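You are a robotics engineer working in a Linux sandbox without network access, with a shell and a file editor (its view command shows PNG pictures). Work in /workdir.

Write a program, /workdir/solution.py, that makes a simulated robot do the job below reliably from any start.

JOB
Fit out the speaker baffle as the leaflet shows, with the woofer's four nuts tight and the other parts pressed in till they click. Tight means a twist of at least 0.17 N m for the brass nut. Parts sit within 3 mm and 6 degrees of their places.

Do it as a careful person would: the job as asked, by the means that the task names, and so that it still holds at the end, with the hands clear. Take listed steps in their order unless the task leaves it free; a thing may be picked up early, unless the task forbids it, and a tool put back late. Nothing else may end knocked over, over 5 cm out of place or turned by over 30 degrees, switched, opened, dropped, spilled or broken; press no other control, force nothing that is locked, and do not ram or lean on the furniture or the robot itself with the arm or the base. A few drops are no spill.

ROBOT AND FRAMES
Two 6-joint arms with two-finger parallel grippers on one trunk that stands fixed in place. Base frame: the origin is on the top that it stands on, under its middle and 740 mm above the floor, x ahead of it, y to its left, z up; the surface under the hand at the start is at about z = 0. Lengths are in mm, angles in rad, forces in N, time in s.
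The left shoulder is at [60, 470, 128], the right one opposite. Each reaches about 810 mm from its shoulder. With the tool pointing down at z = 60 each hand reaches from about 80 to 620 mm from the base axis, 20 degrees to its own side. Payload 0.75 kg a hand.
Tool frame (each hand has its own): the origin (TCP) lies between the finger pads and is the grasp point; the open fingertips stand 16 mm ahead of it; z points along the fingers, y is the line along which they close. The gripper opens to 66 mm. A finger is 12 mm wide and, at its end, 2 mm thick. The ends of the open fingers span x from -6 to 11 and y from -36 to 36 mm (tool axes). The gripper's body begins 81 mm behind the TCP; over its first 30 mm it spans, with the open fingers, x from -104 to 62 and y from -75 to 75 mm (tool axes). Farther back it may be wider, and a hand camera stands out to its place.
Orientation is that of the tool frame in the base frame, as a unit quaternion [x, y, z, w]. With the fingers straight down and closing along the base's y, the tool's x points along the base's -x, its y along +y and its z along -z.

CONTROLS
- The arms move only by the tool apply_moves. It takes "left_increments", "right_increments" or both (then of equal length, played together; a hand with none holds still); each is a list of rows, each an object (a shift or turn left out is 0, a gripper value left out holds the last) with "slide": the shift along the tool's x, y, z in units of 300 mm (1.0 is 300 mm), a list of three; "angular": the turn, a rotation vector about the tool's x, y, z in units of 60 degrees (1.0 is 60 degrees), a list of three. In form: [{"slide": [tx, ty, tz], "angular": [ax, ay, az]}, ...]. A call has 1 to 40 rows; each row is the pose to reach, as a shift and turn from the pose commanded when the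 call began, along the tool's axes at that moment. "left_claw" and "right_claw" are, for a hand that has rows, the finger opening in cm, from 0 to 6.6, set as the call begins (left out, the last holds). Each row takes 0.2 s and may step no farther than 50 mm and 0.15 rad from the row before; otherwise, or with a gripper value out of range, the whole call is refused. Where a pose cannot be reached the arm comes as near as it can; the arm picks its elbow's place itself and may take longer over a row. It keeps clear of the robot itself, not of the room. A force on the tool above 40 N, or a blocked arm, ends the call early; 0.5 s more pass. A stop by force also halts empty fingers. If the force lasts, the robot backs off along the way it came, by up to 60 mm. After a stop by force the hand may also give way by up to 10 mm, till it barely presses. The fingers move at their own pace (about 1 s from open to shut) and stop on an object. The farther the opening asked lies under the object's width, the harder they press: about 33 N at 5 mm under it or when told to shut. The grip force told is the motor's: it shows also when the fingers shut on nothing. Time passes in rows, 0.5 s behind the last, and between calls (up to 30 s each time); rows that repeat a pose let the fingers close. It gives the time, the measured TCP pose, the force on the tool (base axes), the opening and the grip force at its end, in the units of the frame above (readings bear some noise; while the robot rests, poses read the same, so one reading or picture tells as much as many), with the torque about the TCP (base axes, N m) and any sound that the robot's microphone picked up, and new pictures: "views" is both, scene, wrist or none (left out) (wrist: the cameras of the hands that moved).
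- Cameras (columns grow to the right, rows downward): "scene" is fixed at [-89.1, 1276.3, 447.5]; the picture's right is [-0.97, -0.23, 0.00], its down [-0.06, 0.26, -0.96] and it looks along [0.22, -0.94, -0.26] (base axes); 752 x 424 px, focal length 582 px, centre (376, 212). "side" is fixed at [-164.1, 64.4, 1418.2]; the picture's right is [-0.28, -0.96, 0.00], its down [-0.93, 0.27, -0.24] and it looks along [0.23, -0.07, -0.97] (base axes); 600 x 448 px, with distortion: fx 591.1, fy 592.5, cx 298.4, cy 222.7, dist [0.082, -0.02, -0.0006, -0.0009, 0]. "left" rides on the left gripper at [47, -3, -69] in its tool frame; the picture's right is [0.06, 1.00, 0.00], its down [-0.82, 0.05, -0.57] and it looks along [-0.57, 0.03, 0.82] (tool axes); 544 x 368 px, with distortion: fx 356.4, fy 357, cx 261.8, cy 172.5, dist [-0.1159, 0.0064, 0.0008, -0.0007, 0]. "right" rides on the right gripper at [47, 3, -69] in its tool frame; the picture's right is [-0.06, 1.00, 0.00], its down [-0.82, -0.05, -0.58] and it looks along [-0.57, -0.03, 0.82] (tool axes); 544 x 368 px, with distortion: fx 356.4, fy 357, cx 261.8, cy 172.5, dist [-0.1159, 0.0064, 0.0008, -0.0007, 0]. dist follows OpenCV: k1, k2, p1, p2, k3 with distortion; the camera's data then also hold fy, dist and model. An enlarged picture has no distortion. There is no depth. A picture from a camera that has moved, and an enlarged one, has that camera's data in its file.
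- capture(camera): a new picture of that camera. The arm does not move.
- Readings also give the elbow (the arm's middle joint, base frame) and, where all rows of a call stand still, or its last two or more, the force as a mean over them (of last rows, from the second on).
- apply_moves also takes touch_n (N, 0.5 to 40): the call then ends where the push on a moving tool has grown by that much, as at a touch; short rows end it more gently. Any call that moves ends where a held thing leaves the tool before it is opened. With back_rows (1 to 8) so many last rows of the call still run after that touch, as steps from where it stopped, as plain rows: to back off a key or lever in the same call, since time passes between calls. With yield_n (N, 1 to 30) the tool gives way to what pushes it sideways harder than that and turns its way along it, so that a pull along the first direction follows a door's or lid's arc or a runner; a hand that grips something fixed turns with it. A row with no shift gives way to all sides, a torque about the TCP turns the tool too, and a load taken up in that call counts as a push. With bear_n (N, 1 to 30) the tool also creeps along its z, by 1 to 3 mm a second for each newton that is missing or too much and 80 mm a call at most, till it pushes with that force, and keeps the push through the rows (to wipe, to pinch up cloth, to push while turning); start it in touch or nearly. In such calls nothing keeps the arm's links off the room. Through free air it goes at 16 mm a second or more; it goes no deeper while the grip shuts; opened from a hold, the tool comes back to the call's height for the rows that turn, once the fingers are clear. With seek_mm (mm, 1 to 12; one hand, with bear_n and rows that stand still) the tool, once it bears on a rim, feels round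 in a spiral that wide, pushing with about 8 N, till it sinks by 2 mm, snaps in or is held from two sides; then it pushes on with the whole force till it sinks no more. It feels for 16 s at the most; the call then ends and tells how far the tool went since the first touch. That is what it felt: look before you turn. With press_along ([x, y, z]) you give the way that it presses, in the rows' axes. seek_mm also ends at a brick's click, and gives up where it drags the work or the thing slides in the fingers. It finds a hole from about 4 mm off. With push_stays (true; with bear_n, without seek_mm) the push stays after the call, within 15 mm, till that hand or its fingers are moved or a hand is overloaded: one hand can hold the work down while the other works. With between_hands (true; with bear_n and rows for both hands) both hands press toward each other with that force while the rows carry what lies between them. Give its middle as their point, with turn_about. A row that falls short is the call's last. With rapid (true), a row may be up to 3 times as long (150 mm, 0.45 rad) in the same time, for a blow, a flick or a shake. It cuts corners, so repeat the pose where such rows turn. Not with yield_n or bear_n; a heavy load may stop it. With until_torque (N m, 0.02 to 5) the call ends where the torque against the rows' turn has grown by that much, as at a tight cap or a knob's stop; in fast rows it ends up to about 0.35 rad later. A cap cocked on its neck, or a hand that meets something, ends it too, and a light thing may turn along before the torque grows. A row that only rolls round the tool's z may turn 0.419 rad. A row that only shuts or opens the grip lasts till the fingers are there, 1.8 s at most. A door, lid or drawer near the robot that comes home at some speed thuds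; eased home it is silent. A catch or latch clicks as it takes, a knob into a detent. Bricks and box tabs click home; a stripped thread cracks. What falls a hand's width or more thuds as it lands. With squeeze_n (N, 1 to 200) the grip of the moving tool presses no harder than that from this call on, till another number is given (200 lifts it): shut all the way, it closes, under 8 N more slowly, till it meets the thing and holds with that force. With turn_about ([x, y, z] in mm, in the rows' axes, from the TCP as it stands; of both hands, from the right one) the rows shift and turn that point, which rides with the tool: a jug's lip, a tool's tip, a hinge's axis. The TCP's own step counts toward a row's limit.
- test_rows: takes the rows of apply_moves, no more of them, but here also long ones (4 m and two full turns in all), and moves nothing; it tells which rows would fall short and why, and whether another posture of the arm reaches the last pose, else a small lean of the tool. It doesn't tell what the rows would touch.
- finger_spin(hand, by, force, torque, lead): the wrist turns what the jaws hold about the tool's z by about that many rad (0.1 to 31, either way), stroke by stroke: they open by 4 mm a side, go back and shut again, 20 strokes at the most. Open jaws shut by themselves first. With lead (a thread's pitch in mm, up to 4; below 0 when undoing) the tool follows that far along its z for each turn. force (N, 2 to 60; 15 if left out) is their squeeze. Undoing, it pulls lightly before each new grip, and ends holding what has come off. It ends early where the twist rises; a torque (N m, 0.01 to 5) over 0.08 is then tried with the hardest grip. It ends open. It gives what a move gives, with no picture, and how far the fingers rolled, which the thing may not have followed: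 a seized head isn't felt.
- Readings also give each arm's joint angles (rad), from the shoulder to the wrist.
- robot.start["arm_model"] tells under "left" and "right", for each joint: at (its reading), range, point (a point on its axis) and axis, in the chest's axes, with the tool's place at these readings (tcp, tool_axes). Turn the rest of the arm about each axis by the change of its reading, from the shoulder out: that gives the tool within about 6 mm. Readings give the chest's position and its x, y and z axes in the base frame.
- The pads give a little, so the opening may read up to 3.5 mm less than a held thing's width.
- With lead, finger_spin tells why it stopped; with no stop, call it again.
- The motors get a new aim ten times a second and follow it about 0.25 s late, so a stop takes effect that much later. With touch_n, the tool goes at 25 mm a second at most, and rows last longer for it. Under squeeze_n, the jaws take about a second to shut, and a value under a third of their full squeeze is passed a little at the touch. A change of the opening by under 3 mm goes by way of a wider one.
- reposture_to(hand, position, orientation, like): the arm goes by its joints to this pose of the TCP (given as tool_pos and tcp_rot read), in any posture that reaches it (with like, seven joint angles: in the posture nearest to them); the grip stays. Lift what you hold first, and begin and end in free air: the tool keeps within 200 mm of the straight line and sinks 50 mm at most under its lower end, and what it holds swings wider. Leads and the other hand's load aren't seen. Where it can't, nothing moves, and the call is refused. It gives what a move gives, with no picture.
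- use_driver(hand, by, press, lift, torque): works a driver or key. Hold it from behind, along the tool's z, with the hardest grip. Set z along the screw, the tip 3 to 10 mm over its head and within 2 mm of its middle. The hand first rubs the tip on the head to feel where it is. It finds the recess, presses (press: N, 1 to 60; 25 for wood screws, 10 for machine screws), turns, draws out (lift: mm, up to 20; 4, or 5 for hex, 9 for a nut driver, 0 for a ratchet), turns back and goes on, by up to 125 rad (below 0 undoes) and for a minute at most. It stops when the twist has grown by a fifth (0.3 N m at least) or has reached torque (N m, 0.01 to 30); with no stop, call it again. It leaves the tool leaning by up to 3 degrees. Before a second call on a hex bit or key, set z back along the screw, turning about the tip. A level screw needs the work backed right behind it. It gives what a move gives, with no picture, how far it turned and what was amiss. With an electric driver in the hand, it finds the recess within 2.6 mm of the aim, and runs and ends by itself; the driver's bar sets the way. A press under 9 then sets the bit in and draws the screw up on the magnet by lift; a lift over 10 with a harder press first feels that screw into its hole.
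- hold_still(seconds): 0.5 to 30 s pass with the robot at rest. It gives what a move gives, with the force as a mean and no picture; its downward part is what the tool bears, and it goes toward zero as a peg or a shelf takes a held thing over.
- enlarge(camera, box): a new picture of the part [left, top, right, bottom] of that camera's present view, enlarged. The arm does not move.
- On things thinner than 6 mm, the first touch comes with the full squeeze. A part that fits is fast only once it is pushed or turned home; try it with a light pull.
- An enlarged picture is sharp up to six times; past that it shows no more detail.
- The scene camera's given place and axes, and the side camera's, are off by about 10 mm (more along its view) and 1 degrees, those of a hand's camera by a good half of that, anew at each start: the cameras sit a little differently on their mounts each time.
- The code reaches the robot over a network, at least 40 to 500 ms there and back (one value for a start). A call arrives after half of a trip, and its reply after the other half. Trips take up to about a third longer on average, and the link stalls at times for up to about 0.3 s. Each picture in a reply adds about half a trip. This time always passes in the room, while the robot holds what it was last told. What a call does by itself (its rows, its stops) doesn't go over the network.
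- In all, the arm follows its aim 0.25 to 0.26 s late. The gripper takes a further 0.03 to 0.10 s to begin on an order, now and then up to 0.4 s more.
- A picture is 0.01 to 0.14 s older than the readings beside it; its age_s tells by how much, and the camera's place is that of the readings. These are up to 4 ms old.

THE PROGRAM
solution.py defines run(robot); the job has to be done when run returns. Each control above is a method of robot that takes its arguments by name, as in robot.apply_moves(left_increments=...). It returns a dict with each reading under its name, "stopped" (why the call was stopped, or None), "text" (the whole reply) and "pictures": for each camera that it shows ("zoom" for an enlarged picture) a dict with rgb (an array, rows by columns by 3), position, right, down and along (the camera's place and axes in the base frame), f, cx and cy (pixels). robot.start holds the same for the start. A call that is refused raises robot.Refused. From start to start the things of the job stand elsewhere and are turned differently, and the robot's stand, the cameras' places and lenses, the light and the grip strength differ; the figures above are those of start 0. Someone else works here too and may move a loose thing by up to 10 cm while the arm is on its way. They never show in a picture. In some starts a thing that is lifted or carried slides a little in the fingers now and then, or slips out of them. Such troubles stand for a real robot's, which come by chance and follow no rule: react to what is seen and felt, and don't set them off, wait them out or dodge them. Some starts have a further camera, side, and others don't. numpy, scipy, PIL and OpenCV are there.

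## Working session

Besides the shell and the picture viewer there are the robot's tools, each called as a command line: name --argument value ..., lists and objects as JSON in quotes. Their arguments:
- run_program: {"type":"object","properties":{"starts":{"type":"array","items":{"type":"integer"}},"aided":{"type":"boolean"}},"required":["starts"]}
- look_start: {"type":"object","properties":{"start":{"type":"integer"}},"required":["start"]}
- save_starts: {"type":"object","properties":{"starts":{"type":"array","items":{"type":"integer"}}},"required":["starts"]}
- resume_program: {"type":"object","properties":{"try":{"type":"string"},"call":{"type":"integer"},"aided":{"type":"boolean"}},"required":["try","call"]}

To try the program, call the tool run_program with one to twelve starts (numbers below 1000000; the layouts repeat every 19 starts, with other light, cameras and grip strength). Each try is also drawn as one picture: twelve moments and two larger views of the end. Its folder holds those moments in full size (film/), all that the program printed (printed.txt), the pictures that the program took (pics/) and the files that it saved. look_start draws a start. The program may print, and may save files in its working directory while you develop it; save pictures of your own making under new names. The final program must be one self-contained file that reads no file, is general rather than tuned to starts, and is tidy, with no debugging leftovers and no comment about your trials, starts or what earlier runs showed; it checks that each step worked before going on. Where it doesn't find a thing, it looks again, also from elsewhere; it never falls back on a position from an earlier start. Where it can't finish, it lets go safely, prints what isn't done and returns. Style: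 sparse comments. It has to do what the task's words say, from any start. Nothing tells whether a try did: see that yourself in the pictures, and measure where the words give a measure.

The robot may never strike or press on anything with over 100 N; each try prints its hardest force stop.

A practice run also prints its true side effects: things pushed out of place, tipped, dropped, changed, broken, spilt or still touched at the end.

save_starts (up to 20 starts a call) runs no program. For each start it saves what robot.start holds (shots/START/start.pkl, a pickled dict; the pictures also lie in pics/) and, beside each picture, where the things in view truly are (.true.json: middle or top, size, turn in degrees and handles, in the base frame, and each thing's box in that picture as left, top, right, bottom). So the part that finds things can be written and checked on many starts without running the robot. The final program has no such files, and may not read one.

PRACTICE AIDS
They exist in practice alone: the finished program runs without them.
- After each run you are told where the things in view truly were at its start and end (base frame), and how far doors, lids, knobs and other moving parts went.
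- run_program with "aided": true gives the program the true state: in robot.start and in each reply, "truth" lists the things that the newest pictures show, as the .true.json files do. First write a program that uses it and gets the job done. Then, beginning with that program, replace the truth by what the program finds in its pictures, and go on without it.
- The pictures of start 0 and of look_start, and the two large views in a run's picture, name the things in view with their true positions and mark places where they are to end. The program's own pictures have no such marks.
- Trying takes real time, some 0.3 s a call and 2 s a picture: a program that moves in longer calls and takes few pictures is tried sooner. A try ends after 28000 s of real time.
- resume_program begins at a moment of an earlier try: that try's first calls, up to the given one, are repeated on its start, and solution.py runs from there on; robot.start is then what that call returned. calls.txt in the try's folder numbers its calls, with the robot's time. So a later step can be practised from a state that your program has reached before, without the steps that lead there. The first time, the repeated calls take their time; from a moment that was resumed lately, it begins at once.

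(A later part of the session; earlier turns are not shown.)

View /workdir/tmp/v.png

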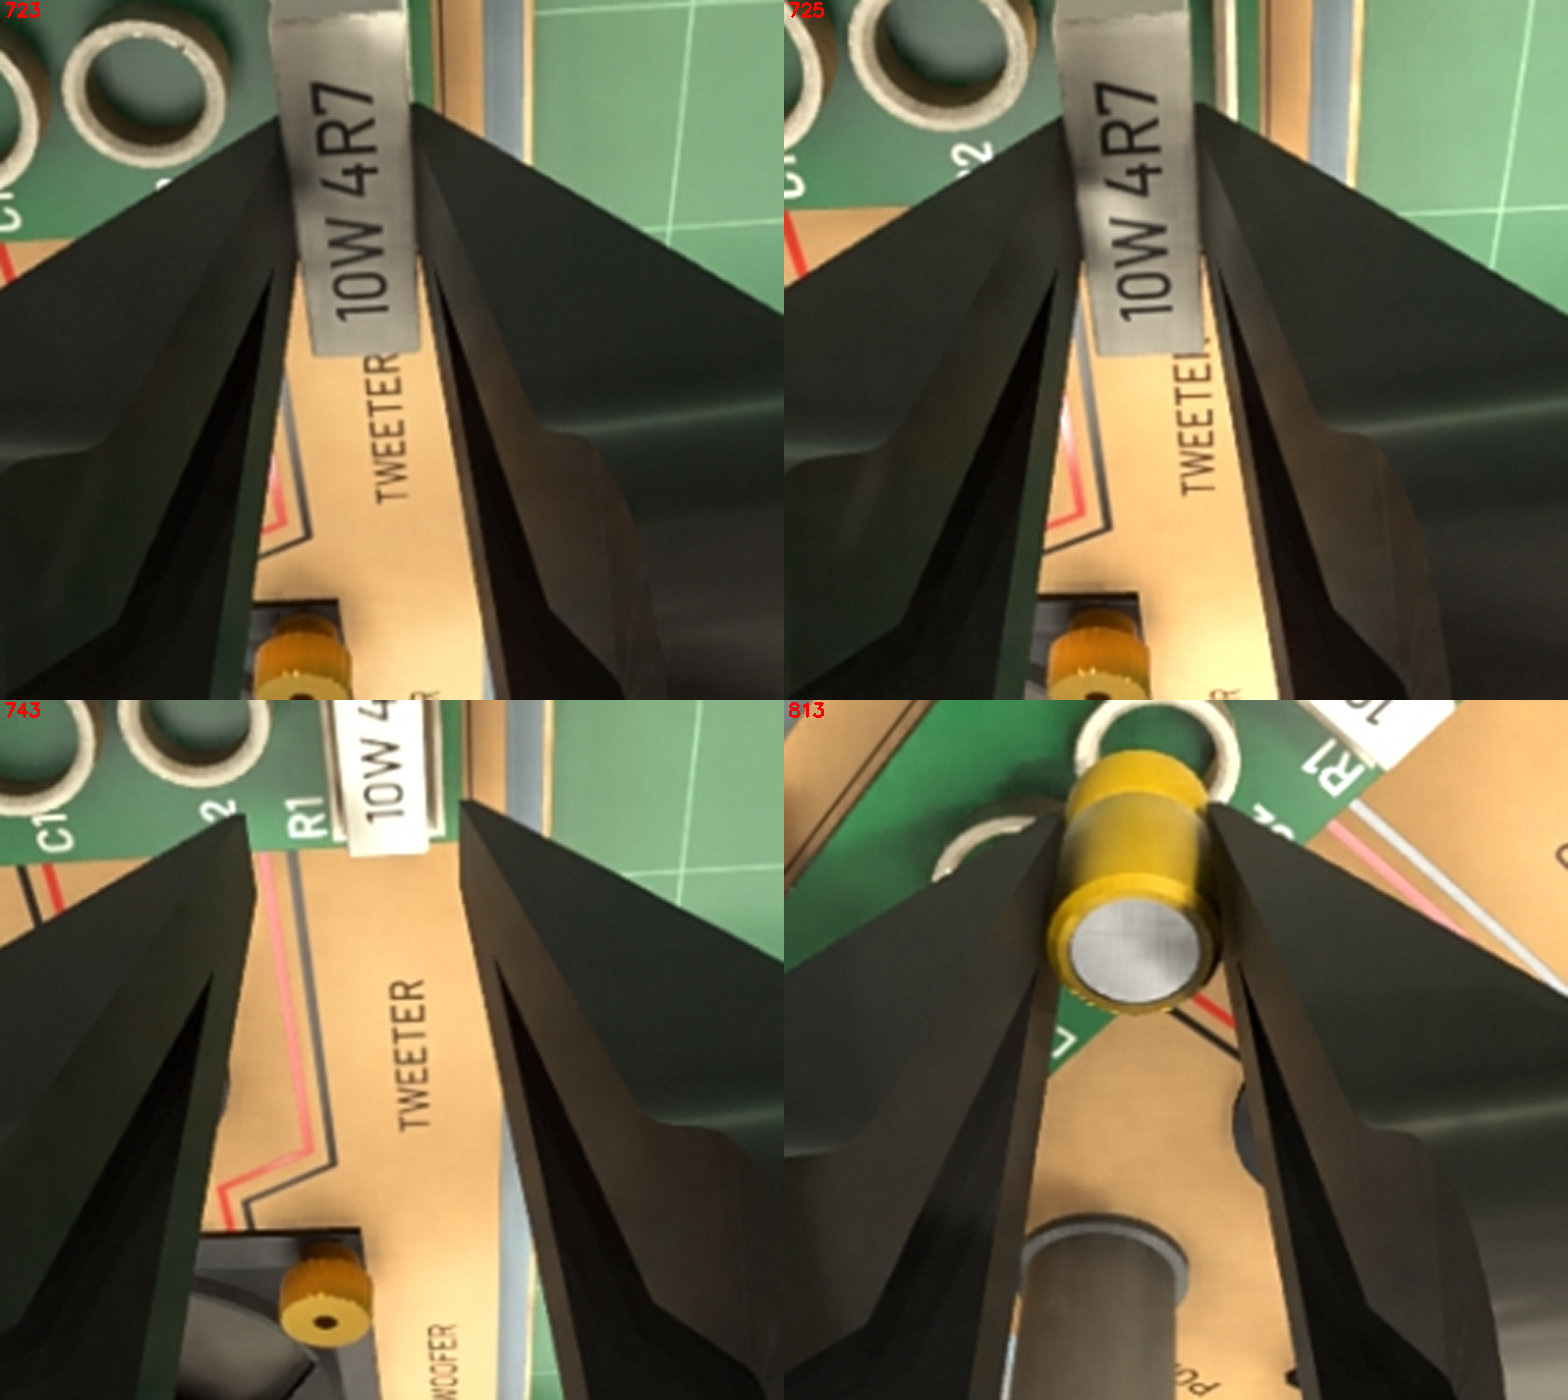

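```bash
cd /workdir; ls; wc -l src/*.py; cat build.sh dev.sh; cat src/a_math.py src/b_shape.py src/c_kin.py
```

```text
__pycache__
build.sh
dev.py
dev.sh
exp
lib.py
mont.py
pics
runs
shots
solution.py
src
src_old
start0
tmp
tools_m.py
   91 src/a_math.py
   94 src/b_shape.py
   47 src/c_kin.py
  184 src/d_view.py
  143 src/e_kinds.py
  374 src/f_arm.py
  130 src/g_bench.py
  143 src/h_plan.py
  106 src/i_hands.py
  222 src/j_scout.py
  294 src/k_fit.py
   97 src/l_job.py
 1925 total
#!/bin/bash
# build.sh [extra files]: solution.py = src/*.py + extras
cat src/*.py "$@" > solution.py && python3 -m py_compile solution.py && wc -l solution.py
#!/bin/bash
cd /workdir && ./build.sh exp/dev_tail.py exp/truth.py exp/dev_run.py "$@"
"""Fits out the speaker baffle as its leaflet shows. Lengths are in mm, angles in rad."""
import contextlib
import functools
import itertools
import math
from collections import namedtuple

import cv2
import numpy as np
from scipy import ndimage, optimize
from scipy.spatial.transform import Rotation

cv2.setNumThreads(1)

DEG = math.pi / 180
EX, EY, UP = np.eye(3)


def vec(*values):
    return np.array(values, float)


def norm(v):
    return float(np.linalg.norm(v))


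def unit(v):
    return v / max(norm(v), 1e-9)


def wrap(angle, period=2 * math.pi):
    return (angle + period / 2) % period - period / 2


def angle_between(a, b):
    return math.acos(np.clip(unit(a) @ unit(b), -1, 1))


def spin(rotvec):
    return cv2.Rodrigues(np.asarray(rotvec, float))[0]


def rotvec_of(matrix):
    return Rotation.from_matrix(matrix).as_rotvec()


def swing(a, b):
    """The shortest rotation that takes direction a to direction b."""
    axis = np.cross(a, b)
    if norm(axis) < 1e-9:
        axis = np.cross(a, EX if abs(a[0]) < 0.9 else EY)
    return spin(unit(axis) * angle_between(a, b))


class Pose:
    def __init__(self, R=None, p=(0, 0, 0)):
        self.R = np.eye(3) if R is None else R
        self.p = np.array(p, float)

    def __matmul__(self, other):
        if isinstance(other, Pose):
            return Pose(self.R @ other.R, self.R @ other.p + self.p)
        return np.asarray(other, float) @ self.R.T + self.p

    def inv(self):
        return Pose(self.R.T, -self.R.T @ self.p)

    def shifted(self, shift):
        return Pose(self.R, self.p + shift)

    def nudged(self, step):
        return Pose(spin(step[3:]) @ self.R, self.p + step[:3])

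    def minus(self, other):
        return np.r_[self.p - other.p, rotvec_of(self.R @ other.R.T)]

    @property
    def axis(self):
        return self.R[:, 2]

    @property
    def yaw(self):
        return math.atan2(self.R[1, 0] - self.R[0, 1], self.R[0, 0] + self.R[1, 1])

    @property
    def tilt(self):
        return angle_between(self.axis, UP)


def flat(x, y, z, yaw=0.0):
    return Pose(spin(UP * yaw), (x, y, z))


def corner_gap(a, b):
    """The distance from a corner, from the distances beyond its two faces."""
    return np.hypot(np.maximum(a, 0), np.maximum(b, 0)) + np.minimum(np.maximum(a, b), 0)


class Shape:
    """A thing's edges and the solids that hide them, in its own frame (z up, foot at z = 0)."""

    def __init__(self):
        self.points, self.tangents = np.zeros((0, 3)), np.zeros((0, 3))
        self.barrels, self.rods, self.blocks = [], [], []

    def edge(self, points, tangents):
        self.points = np.vstack([self.points, points])
        self.tangents = np.vstack([self.tangents, np.broadcast_to(tangents, np.shape(points))])
        return self

    def line(self, a, b, pitch=3.0):
        a, b = np.array(a, float), np.array(b, float)
        n = max(2, round(norm(b - a) / pitch))
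        return self.edge(a + np.outer((np.arange(n) + 0.5) / n, b - a), unit(b - a))

    def ring(self, r, z, at=(0, 0), pitch=3.0):
        a = np.linspace(0, 2 * math.pi, max(8, round(2 * math.pi * r / pitch)), endpoint=False)
        c, s = np.cos(a), np.sin(a)
        return self.edge(np.c_[at[0] + r * c, at[1] + r * s, z + 0 * a], np.c_[-s, c, 0 * a])

    def frame(self, half, z, at=(0, 0), pitch=3.0):
        corners = [(at[0] + i * half[0], at[1] + j * half[1], z) for i, j in ((1, 1), (-1, 1), (-1, -1), (1, -1))]
        for a, b in zip(corners, corners[1:] + corners[:1]):
            self.line(a, b, pitch)
        return self

    def rod(self, r, z0, z1, at=(0, 0), rims=(0, 1), pitch=3.0):
        self.rods.append((*at, r, z0, z1))
        self.barrels.append((*at, r, z0, z1, pitch))
        for end in rims:
            self.ring(r, (z0, z1)[end], at, pitch)
        return self

    def block(self, half, z0, z1, at=(0, 0), rims=(0, 1), pitch=3.0):
        self.blocks.append((at[0] - half[0], at[1] - half[1], z0, at[0] + half[0], at[1] + half[1], z1))
        for end in rims:
            self.frame(half, (z0, z1)[end], at, pitch)
        if z1 - z0 > 10:
            for i, j in itertools.product((-1, 1), repeat=2):
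                x, y = at[0] + i * half[0], at[1] + j * half[1]
                self.line((x, y, z0 + 1), (x, y, z1 - 1), pitch)
        return self

    def outline(self, eye):
        """Edge points and tangents that an eye at this place sees."""
        points, tangents = [self.points], [self.tangents]
        for x, y, r, z0, z1, pitch in self.barrels:
            d = math.hypot(eye[0] - x, eye[1] - y)
            n = int((z1 - z0) / pitch)
            if n and d > r and math.sqrt(d * d - r * r) > 0.2 * abs(eye[2] - z1):
                z = z0 + (np.arange(n) + 0.5) / n * (z1 - z0)
                for side in (-1, 1):
                    a = math.atan2(eye[1] - y, eye[0] - x) + side * math.acos(r / d)
                    points.append(np.c_[np.full(n, x + r * math.cos(a)), np.full(n, y + r * math.sin(a)), z])
                    tangents.append(np.tile(UP, (n, 1)))
        points, tangents = np.vstack(points), np.vstack(tangents)
        seen = ~self.hides(points, eye, -0.15)
        return points[seen], tangents[seen]

    def hides(self, points, eye, margin):
        """Which points lie behind the solids, grown by the margin."""
        ray = eye - points
        ray = np.where(np.abs(ray) < 1e-6, 1e-6, ray)
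        hidden = np.zeros(len(points), bool)
        if self.rods:
            x, y, r, z0, z1 = np.array(self.rods).T[:, :, None]
            dx, dy = points[:, 0] - x, points[:, 1] - y
            a = ray[:, 0] ** 2 + ray[:, 1] ** 2
            mid = -(dx * ray[:, 0] + dy * ray[:, 1]) / a
            half = np.sqrt(np.maximum(mid ** 2 - (dx ** 2 + dy ** 2 - (r + margin) ** 2) / a, 0))
            s0, s1 = (z0 - margin - points[:, 2]) / ray[:, 2], (z1 + margin - points[:, 2]) / ray[:, 2]
            enter = np.maximum(np.maximum(mid - half, np.minimum(s0, s1)), 0)
            hidden |= (enter < np.minimum(np.minimum(mid + half, np.maximum(s0, s1)), 1)).any(0)
        for box in self.blocks:
            s0, s1 = (np.array(box[:3]) - margin - points) / ray, (np.array(box[3:]) + margin - points) / ray
            hidden |= np.maximum(np.minimum(s0, s1).max(1), 0) < np.minimum(np.maximum(s0, s1).min(1), 1)
        return hidden

    def distance(self, points):
        """Each point's distance from the solids, negative inside."""
        x0, y0, z0, x1, y1, z1, r = np.array([(x, y, z0, x, y, z1, r) for x, y, r, z0, z1 in self.rods]
                                             + [(*box, 0) for box in self.blocks]).T[:, :, None]
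        x, y, z = points.T
        level = corner_gap(np.maximum(x0 - x, x - x1), np.maximum(y0 - y, y - y1)) - r
        return corner_gap(level, np.maximum(z0 - z, z - z1)).min(0)


class Linkage:
    """One arm's kinematics: waist, shoulder, elbow, forearm roll, wrist pitch, wrist roll."""

    JOINTS = [0, 1, 3, 4, 5, 6]

    def __init__(self, model, chest):
        points = np.array(model['point']) + chest
        self.shoulder = points[1]
        self.upper = norm(points[3] - points[1])
        self.fore = norm(points[5] - points[3])
        self.hand = norm(np.add(model['tcp'], chest) - points[5])
        self.crank = angle_between(points[3] - points[1], UP) * np.sign(model['at'][1] + 0.2) - model['at'][1]
        mirror = np.sign(model['axis'][0][2])
        self.signs = vec(mirror, 1, 1, mirror, 1, mirror)
        self.limits = np.sort(np.array(model['range'])[self.JOINTS] * self.signs[:, None], axis=1)

    def links(self, q):
        """Elbow, wrist, the joints' axes and the tool's pose."""
        waist = spin(UP * q[0])
        elbow = self.shoulder + waist @ vec(math.sin(q[1] + self.crank), 0, math.cos(q[1] + self.crank)) * self.upper
        fore = waist @ spin(EY * (q[1] + q[2]))
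        wrist = elbow + fore[:, 2] * self.fore
        rolled = fore @ spin(UP * q[3])
        R = rolled @ spin(EY * q[4]) @ spin(UP * q[5])
        axes = np.array([UP, waist[:, 1], waist[:, 1], fore[:, 2], rolled[:, 1], R[:, 2]])
        return elbow, wrist, axes, Pose(R, wrist + R[:, 2] * self.hand)

    def forward(self, q):
        return self.links(q)[3]

    def inverse(self, tool, margin=0.0):
        """Joint angles, elbow up, or None where the pose is out of reach."""
        d = tool.p - tool.axis * self.hand - self.shoulder
        span = norm(d)
        if not abs(self.upper - self.fore) < span < self.upper + self.fore:
            return None
        q = np.zeros(6)
        q[0] = math.atan2(d[1], d[0])
        inner = math.acos((self.upper ** 2 + span ** 2 - self.fore ** 2) / (2 * self.upper * span))
        q[1] = angle_between(d, UP) - inner - self.crank
        q[2] = math.acos((span ** 2 - self.upper ** 2 - self.fore ** 2) / (2 * self.upper * self.fore)) + self.crank
        M = (spin(UP * q[0]) @ spin(EY * (q[1] + q[2]))).T @ tool.R
        q[3:] = math.atan2(M[1, 2], M[0, 2]), math.acos(np.clip(M[2, 2], -1, 1)), math.atan2(M[2, 1], -M[2, 0])
        inside = (q >= self.limits[:, 0] + margin).all() and (q <= self.limits[:, 1] - margin).all()
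        return q if inside else None
```

```bash
cd /workdir; cat src/d_view.py src/e_kinds.py
```

```text
class View:
    """A picture with its lens, its camera's pose and the pixels that the fingers cover."""

    def __init__(self, picture, pose):
        self.rgb, self.pose = picture['rgb'], pose
        self.f = vec(picture['f'], picture.get('fy', picture['f']))
        self.centre = vec(picture['cx'], picture['cy']) - 0.5
        self.dist = np.array(picture.get('dist', np.zeros(5)), float)
        self.size = vec(*self.rgb.shape[1::-1])
        self.blind = np.zeros(self.rgb.shape[:2], np.uint8)

    @property
    @functools.lru_cache(4)
    def tone(self):
        return np.sqrt(self.rgb.astype(np.float32) + 4) * 16

    def lens(self, local):
        xy = local[..., :2] / np.maximum(local[..., 2:], 1.0)
        x, y = xy[..., 0], xy[..., 1]
        r2 = np.minimum(x * x + y * y, 2.0)
        k1, k2, p1, p2, _ = self.dist
        gain = 1 + k1 * r2 + k2 * r2 * r2
        bent = [x * gain + 2 * p1 * x * y + p2 * (r2 + 2 * x * x), y * gain + 2 * p2 * x * y + p1 * (r2 + 2 * y * y)]
        return np.stack(bent, -1) * self.f + self.centre

    def pixels(self, points):
        return self.lens((points - self.pose.p) @ self.pose.R)

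    def rays(self, pixels):
        xy = (np.reshape(pixels, (-1, 1, 2)) - self.centre) / self.f
        xy = cv2.undistortPoints(xy, np.eye(3), self.dist)[:, 0]
        return np.c_[xy, np.ones(len(xy))] @ self.pose.R.T

    def ground(self, pixels, z):
        rays = self.rays(pixels)
        return self.pose.p + rays * ((z - self.pose.p[2]) / np.minimum(rays[:, 2:], -0.05))

    def grain(self, point):
        """Millimetres a pixel at that point."""
        return (point - self.pose.p) @ self.pose.axis / self.f[0]

    def cover(self, points):
        hull = cv2.convexHull(np.clip(self.pixels(points), -2e4, 2e4).round().astype(np.int32))
        cv2.fillConvexPoly(self.blind, hull, 1)

    def sees(self, pixels, margin=2):
        inside = ((pixels > margin) & (pixels < self.size - 1 - margin)).all(-1)
        i = np.where(inside[..., None], pixels, 0).round().astype(int)
        return inside & (self.blind[i[..., 1], i[..., 0]] == 0)

    def sample(self, image, pixels):
        pixels = pixels.astype(np.float32)
        return cv2.remap(image, pixels[..., 0], pixels[..., 1], cv2.INTER_LINEAR, borderMode=cv2.BORDER_REPLICATE)

    def colours(self, points):
        """The logarithms of red, green and blue at those of the points that are in view."""
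        pixels = self.pixels(points)
        x, y = pixels[self.sees(pixels)].round().astype(int).T
        return np.log(self.rgb[y, x] + 8.0)

    def edges(self, pieces, pose, others=()):
        """The visible edge points of rigidly joined pieces, their pixels and their directions there."""
        placed = [(shape, pose @ place) for shape, place in pieces]
        all_points, all_tangents = [], []
        for shape, place in placed:
            points, tangents = shape.outline(place.inv() @ self.pose.p)
            points, tangents = place @ points, tangents @ place.R.T
            seen = self.sees(self.pixels(points))
            for other, at in placed + list(others):
                if other is not shape or at is not place:
                    back = at.inv()
                    seen &= ~other.hides(back @ points, back @ self.pose.p, 0.7)
            all_points.append(points[seen])
            all_tangents.append(tangents[seen])
        points = np.vstack(all_points)
        pixels = self.pixels(points)
        along = self.pixels(points + 0.01 * np.vstack(all_tangents)) - pixels
        return points, pixels, along / (np.linalg.norm(along, axis=1, keepdims=True) + 1e-12)

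    def steps(self, pixels, along, span):
        """Offsets and strengths of the picture's edges across each model edge."""
        across = along[:, ::-1] * (1, -1)
        offsets = np.arange(-span - 2, span + 3)
        line = pixels[:, None] + offsets[:, None] * across[:, None]
        tones = [self.sample(self.tone, line + k * along[:, None]) for k in (-1.5, 0, 1.5)]
        tone = sum(tones) / 3
        step = np.linalg.norm(tone[:, 2:] - tone[:, :-2], axis=2) / 3.46
        askew = (np.linalg.norm(tones[2] - tones[0], axis=2)[:, 2:-2] / 5.2) ** 2
        a, b, c = step[:, :-2], step[:, 1:-1], step[:, 2:]
        peak = (b >= a) & (b > c) & self.sees(line[:, 2:-2], 1)
        where = offsets[2:-2] + 0.5 * (a - c) / np.minimum(a - 2 * b + c, -1e-6) * peak
        return across, where, peak * sum(b ** 2 / (b ** 2 + 3 * askew + soft ** 2) for soft in (2, 6)) / 2

    def fit(self, pieces, pose, spans, trust, others=(), prior=None):
        """Pulls a model's edges onto the picture's; trust is the information matrix of the prior pose."""
        prior = prior or pose
        for span in spans:
            points, pixels, along = self.edges(pieces, pose, others)
            if len(points) < 8:
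                return Fit(pose, 0.0, 0, np.zeros((6, 6)))
            across, where, power = self.steps(pixels, along, span)
            pull = np.stack([((self.pixels(points + 0.01 * e) - pixels) * across).sum(1) / 0.01 for e in np.eye(3)], 1)
            J = np.hstack([pull, np.cross(points - pose.p, pull)])
            step, off = np.zeros(6), pose.minus(prior)
            for sigma in np.geomspace(span / 2, max(span / 6, 0.6), 5):
                miss = where - (J @ step)[:, None]
                near = power * np.exp(-0.5 * (miss / sigma) ** 2)
                total = near.sum(1)
                weight = total / (total + 0.2) / (sigma ** 2 + 1)
                info = J.T @ (J * weight[:, None])
                error = (near * miss).sum(1) / (total + 1e-9)
                step += np.linalg.solve(info + trust, J.T @ (weight * error) - trust @ (off + step))
            pose = pose.nudged(step)
        hits = (power * np.exp(-0.5 * ((where - (J @ step)[:, None]) / (span / 3)) ** 2)).max(1)
        return Fit(pose, hits.mean(), len(points), info)

    def plan(self, image, centre, half, cell):
        """The image as it lies on the level plane through centre, in cells, and which of them are in view."""
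        steps = np.arange(-half, half + 1) * cell
        pixels = self.pixels(centre + np.stack(np.broadcast_arrays(steps, steps[:, None], 0), -1))
        blur = 0.4 * cell * self.f[0] / max(norm(centre - self.pose.p), 100)
        return self.sample(cv2.GaussianBlur(image, (0, 0), min(blur, 2.5)), pixels), self.sees(pixels)

    def ridges(self, centre, half, cell):
        """The doubled directions of the edges on that plane, and where it is in view."""
        tone, seen = self.plan(self.tone, centre, half, cell)
        seen = cv2.erode(seen.astype(np.uint8), np.ones((3, 3)))
        gx, gy = cv2.Sobel(tone, -1, 1, 0) / 8, cv2.Sobel(tone, -1, 0, 1) / 8
        scale = seen / ((gx * gx + gy * gy).sum(2) + 25)
        maps = np.dstack([(gy * gy - gx * gx).sum(2) * scale, -2 * (gx * gy).sum(2) * scale, seen])
        return cv2.GaussianBlur(maps.astype(np.float32), (0, 0), 0.8)


def cast(points, eye, centre):
    """Where points appear on the level plane through centre, from there."""
    rays = points - eye
    return (eye - centre + rays * (centre[2] - eye[2]) / np.minimum(rays[:, 2:], -20))[:, :2]


def stencil_of(shape, pose, eye, centre, half, cell):
    """The counterpart of a view's ridges for a model."""
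    points, tangents = shape.outline(pose.inv() @ eye)
    a, b = cast(pose @ points, eye, centre), cast(pose @ (points + 0.01 * tangents), eye, centre)
    turn = 2 * np.arctan2(*(b - a).T[::-1])
    x, y = np.clip(np.round(a / cell).astype(int) + half, 0, 2 * half).T
    stencil = np.zeros((2 * half + 1, 2 * half + 1, 3), np.float32)
    np.add.at(stencil, (y, x), np.c_[np.cos(turn), np.sin(turn), np.full(len(turn), -0.15)])
    return stencil


def slide(views, kind, poses, centre, reach, cell):
    """Shifts each pose over the bench, by up to reach, to where its edges fit the views best; the best first."""
    half, w = math.ceil((kind.radius + 0.7 * kind.height) / cell), round(reach / cell)
    maps = [view.ridges(centre, half + w, cell) for view in views]
    shape = kind.shape if cell < 1 else kind.rough
    play = np.ones((3, 3) if len(views) > 1 else (1, 1))
    found = []
    for pose in poses:
        score = sum(cv2.dilate(cv2.matchTemplate(ridges, stencil_of(shape, pose, view.pose.p, centre, half, cell), cv2.TM_CCORR), play)
                    for view, ridges in zip(views, maps))
        _, best, _, (x, y) = cv2.minMaxLoc(score)
        found.append((best, pose.shifted(vec(x - w, y - w, 0) * cell)))
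    return [pose for _, pose in sorted(found, key=lambda f: -f[0])]


Fit = namedtuple('Fit', 'pose share count info')


def merit(fit):
    return (fit.share - 0.33) * fit.count


def trust_of(shift, turn, axes=np.eye(3)):
    """An information matrix from the spreads of shift (mm) and turn (degrees) along these axes."""
    root = np.kron(np.eye(2), axes) / np.r_[np.broadcast_to(shift, 3), np.broadcast_to(turn, 3) * DEG]
    return root @ root.T


def consensus(pose, fits, trust):
    """The pose that agrees best with several fits."""
    pull = sum(fit.info @ fit.pose.minus(pose) for fit in fits)
    return pose.nudged(np.linalg.solve(sum(fit.info for fit in fits) + trust, pull))


BOARD_TOP, PANEL, STUD, PLATE = 9.0, 24.0, 16.0, 11.0
CORNERS = [(-53, -53), (53, 53), (53, -53), (-53, 53)]
LETTERING = [
    [(-13.1, -2.7), (-13.1, 2.7)], [(-11.4, -1.5), (-11.4, 1.5)], [(-8.6, -1.5), (-8.6, 1.5)],
    [(-7.1, 2.7), (-5.7, -2.7), (-4.4, 2.5), (-3.1, -2.7), (-1.7, 2.7)],
    [(2.9, 2.7), (1.2, -1), (4.7, -1)], [(3.8, 0.7), (3.8, -2.7)],
    [(6.1, -2.7), (6.1, 2.5), (8.5, 2.5)], [(8, 0), (9.1, -2.7)], [(10.1, 2.5), (13.1, 2.5), (11.3, -2.7)]]
# Mixes of log red, green and blue in which a part stands out from the bench.
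BRASS, COPPER, BLUE, GREEN = (0.3, 0.7, -1), (1.6, -1.3, -0.3), (-1, 0, 1), (-1, 1.3, -0.3)
DARK, GREY, LIGHT = (-0.33, -0.33, -0.33), (-0.13, -0.13, -0.13), (0.9, 0.7, 0)


class Kind:
    """A sort of thing. Grips are (turn, width) of the jaws about its axis, tips is how high over its foot
    the fingertips stop, rests are the tilts at which it may lie, period is its turn of symmetry (None if round)."""

    def __init__(self, name, shape, grips=(), tips=0, tint=None, rests=(0,), period=None, rough=None):
        self.name, self.shape, self.tips, self.tint, self.rests, self.period = name, shape, tips, tint, rests, period
        self.grips = [(turn, grips) for turn in range(0, 360, 15)] if np.isscalar(grips) else grips
        self.height = max([rod[4] for rod in shape.rods] + [block[5] for block in shape.blocks])
        self.radius = np.hypot(*shape.points[:, :2].T).max()
        self.size = max(self.radius, self.height / 2)
        self.alone, self.rough = [(shape, Pose())], rough or shape


def lathe(*rods):
    shape = Shape()
    for rod in rods:
        shape.rod(*rod, pitch=1.5)
    return shape


def baffle_shape():
    shape = Shape().block((160, 95), 0, PANEL)
    for r, at in ((52, (-82, 0)), (17.2, (42, 60)), (21.7, (34, -12))):
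        shape.ring(r, PANEL, at, 2)
    for x, y in CORNERS:
        shape.rod(2.5, PANEL, PANEL + STUD, (x - 82, y), (), 1).ring(1.7, PANEL + STUD, (x - 82, y), 0.7)
    return shape


def woofer_shape():
    shape = Shape().block((62, 62), 0, 3, pitch=2).ring(52, 3, pitch=2)
    for at in CORNERS:
        shape.ring(3.3, 3, at, 1.5)
    shape.rod(27.3, 36, 53, pitch=2).rod(24.8, 53, 58, rims=(1,), pitch=2)
    shape.rods += [(0, 0, 46, 3, 10), (0, 0, 38, 10, 20), (0, 0, 29, 20, 35)]
    return shape


def crossover_shape():
    shape = Shape().block((27, 87), 0, PLATE, pitch=2)
    shape.rod(4.9, PLATE, 26, (0, 63.5), (1,), 1.5).rod(3.4, PLATE, 22, (0, 17.9), (1,), 1.5)
    for y, r in ((-19, 11.1), (-48, 8.2)):
        shape.rod(r + 3, PLATE, 18.1, (0, y), (1,), 2).ring(r, 18.1, (0, y), 2)
    return shape.block((23, 8.9), PLATE, 15.8, (0, -75.1), (1,), 2).frame((20.1, 6.2), 15.8, (0, -75.1), 2)


def coil_shape(r, height, bore):
    shape = lathe((r, 0, 2), (r - 1.2, 2, height - 2), (r, height - 2, height))
    return shape.ring(bore, height, pitch=1).ring(bore, 0, pitch=1)


def capacitor_shape(r, height):
    return lathe((r, 0, 9.2), (r, 9.2, height - 0.8)).ring(r - 2.1, height, pitch=1.5)


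def nut_shape():
    shape = Shape().rod(7.6, 0, 5.6, pitch=1).rod(10.85, 6.8, 16.2, rims=(0,), pitch=1).rod(10.33, 16.2, 17, rims=(1,), pitch=1)
    return shape.ring(2.85, 17, pitch=0.7).ring(3.88, 0, pitch=0.7)


def port_shape():
    return lathe((17, 0, 13.7), (20, 13.7, 16.7), (17, 16.7, 66)).ring(14.5, 66, pitch=1.5).ring(14.5, 0, pitch=1.5)


def tweeter_shape():
    return lathe((21.5, 0, 9.9), (26, 9.9, 12.8), (18.3, 12.8, 27.8), (16.9, 27.8, 31))


def resistor_shape():
    shape = Shape().block((20, 6), 0, 15, pitch=1.5)
    for stroke in LETTERING:
        for a, b in zip(stroke, stroke[1:]):
            side = np.cross(unit(vec(*b, 0) - vec(*a, 0)), UP) * 0.4
            shape.line(vec(*a, 15) + side, vec(*b, 15) + side, 2.5).line(vec(*a, 15) - side, vec(*b, 15) - side, 2.5)
    return shape


def leaflet_shape():
    shape = Shape().line((-210, 0, 0), (210, 0, 0), 5)
    shape.blocks.append((-210, 0, -60, 210, 150, 300))
    return shape.line((-210, 0, 0), (-210, 0, 100)).line((210, 0, 0), (210, 0, 100))


LEAFLET = Kind('leaflet', leaflet_shape())
BOARD = Kind('board', Shape().block((380, 125), 0, BOARD_TOP, pitch=6))
BAFFLE = Kind('baffle', baffle_shape())
WOOFER = Kind('woofer', woofer_shape(), 54.6, 37, DARK, (0,), math.pi / 2)
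NUT = Kind('brass nut', nut_shape(), 21.6, 5, BRASS, (0, 90, 180))
PORT = Kind('port tube', port_shape(), 34, 22, GREY, (0, 93, 180))
TWEETER = Kind('tweeter', tweeter_shape(), 36.6, 16, GREY, (0, 180))
CROSSOVER = Kind('crossover board', crossover_shape(), [(90, 54), (270, 54)], 3, GREEN, (0,), 2 * math.pi)
LARGE_COIL = Kind('large coil', coil_shape(21, 22, 5.1), 42, 4, COPPER, (0, 90))
SMALL_COIL = Kind('small coil', coil_shape(15, 18, 3.65), 30, 4, COPPER, (0, 90))
RESISTOR = Kind('resistor', resistor_shape(), [(0, 12), (180, 12), (90, 40), (270, 40)], 7, LIGHT,
                (0, 90, 180), math.pi, Shape().block((20, 6), 0, 15, pitch=1.5))
SMALL_CAPACITOR = Kind('small capacitor', capacitor_shape(8, 26), 16, 10, BRASS, (0, 90, 180))
LARGE_CAPACITOR = Kind('large capacitor', capacitor_shape(11, 34), 22, 11, BLUE, (0, 90, 180))

# What carries a part, its place on that, and how far above the place it meets its hole, post or stud.
Slot = namedtuple('Slot', 'kind carrier place travel')
STEPS = [
    Slot(WOOFER, BAFFLE, flat(-82, 0, PANEL), STUD),
    *[Slot(NUT, BAFFLE, flat(x - 82, y, PANEL + 7), STUD - 7) for x, y in CORNERS],
    Slot(PORT, BAFFLE, flat(42, 60, PANEL - 13.7), 13.7),
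    Slot(TWEETER, BAFFLE, flat(34, -12, PANEL - 9.9), 9.9),
    Slot(CROSSOVER, BAFFLE, flat(120, 0, PANEL), 9),
    Slot(LARGE_COIL, CROSSOVER, flat(0, 63.5, PLATE), 15),
    Slot(SMALL_COIL, CROSSOVER, flat(0, 17.9, PLATE), 11),
    Slot(RESISTOR, CROSSOVER, flat(0, -75.1, PLATE), 4.8),
    Slot(SMALL_CAPACITOR, CROSSOVER, flat(0, -48, PLATE), 7.1),
    Slot(LARGE_CAPACITOR, CROSSOVER, flat(0, -19, PLATE), 7.1),
]
UNCLIPPED, BULKY = (WOOFER, NUT), (WOOFER, CROSSOVER)
COILS, CAPACITORS = (LARGE_COIL, SMALL_COIL), (LARGE_CAPACITOR, SMALL_CAPACITOR)


class Thing:
    """A part on the bench; seat is its pose on the baffle once it is fitted, turned is how far a nut is run down."""

    def __init__(self, kind, pose):
        self.kind, self.pose, self.seat, self.turned = kind, pose, None, 0.0

    @property
    def middle(self):
        return self.pose @ (UP * self.kind.height / 2)

    def bounds(self, margin):
        points = self.pose @ self.kind.shape.points
        return np.array(list(itertools.product(*zip(points.min(0) - margin, points.max(0) + margin))))
```

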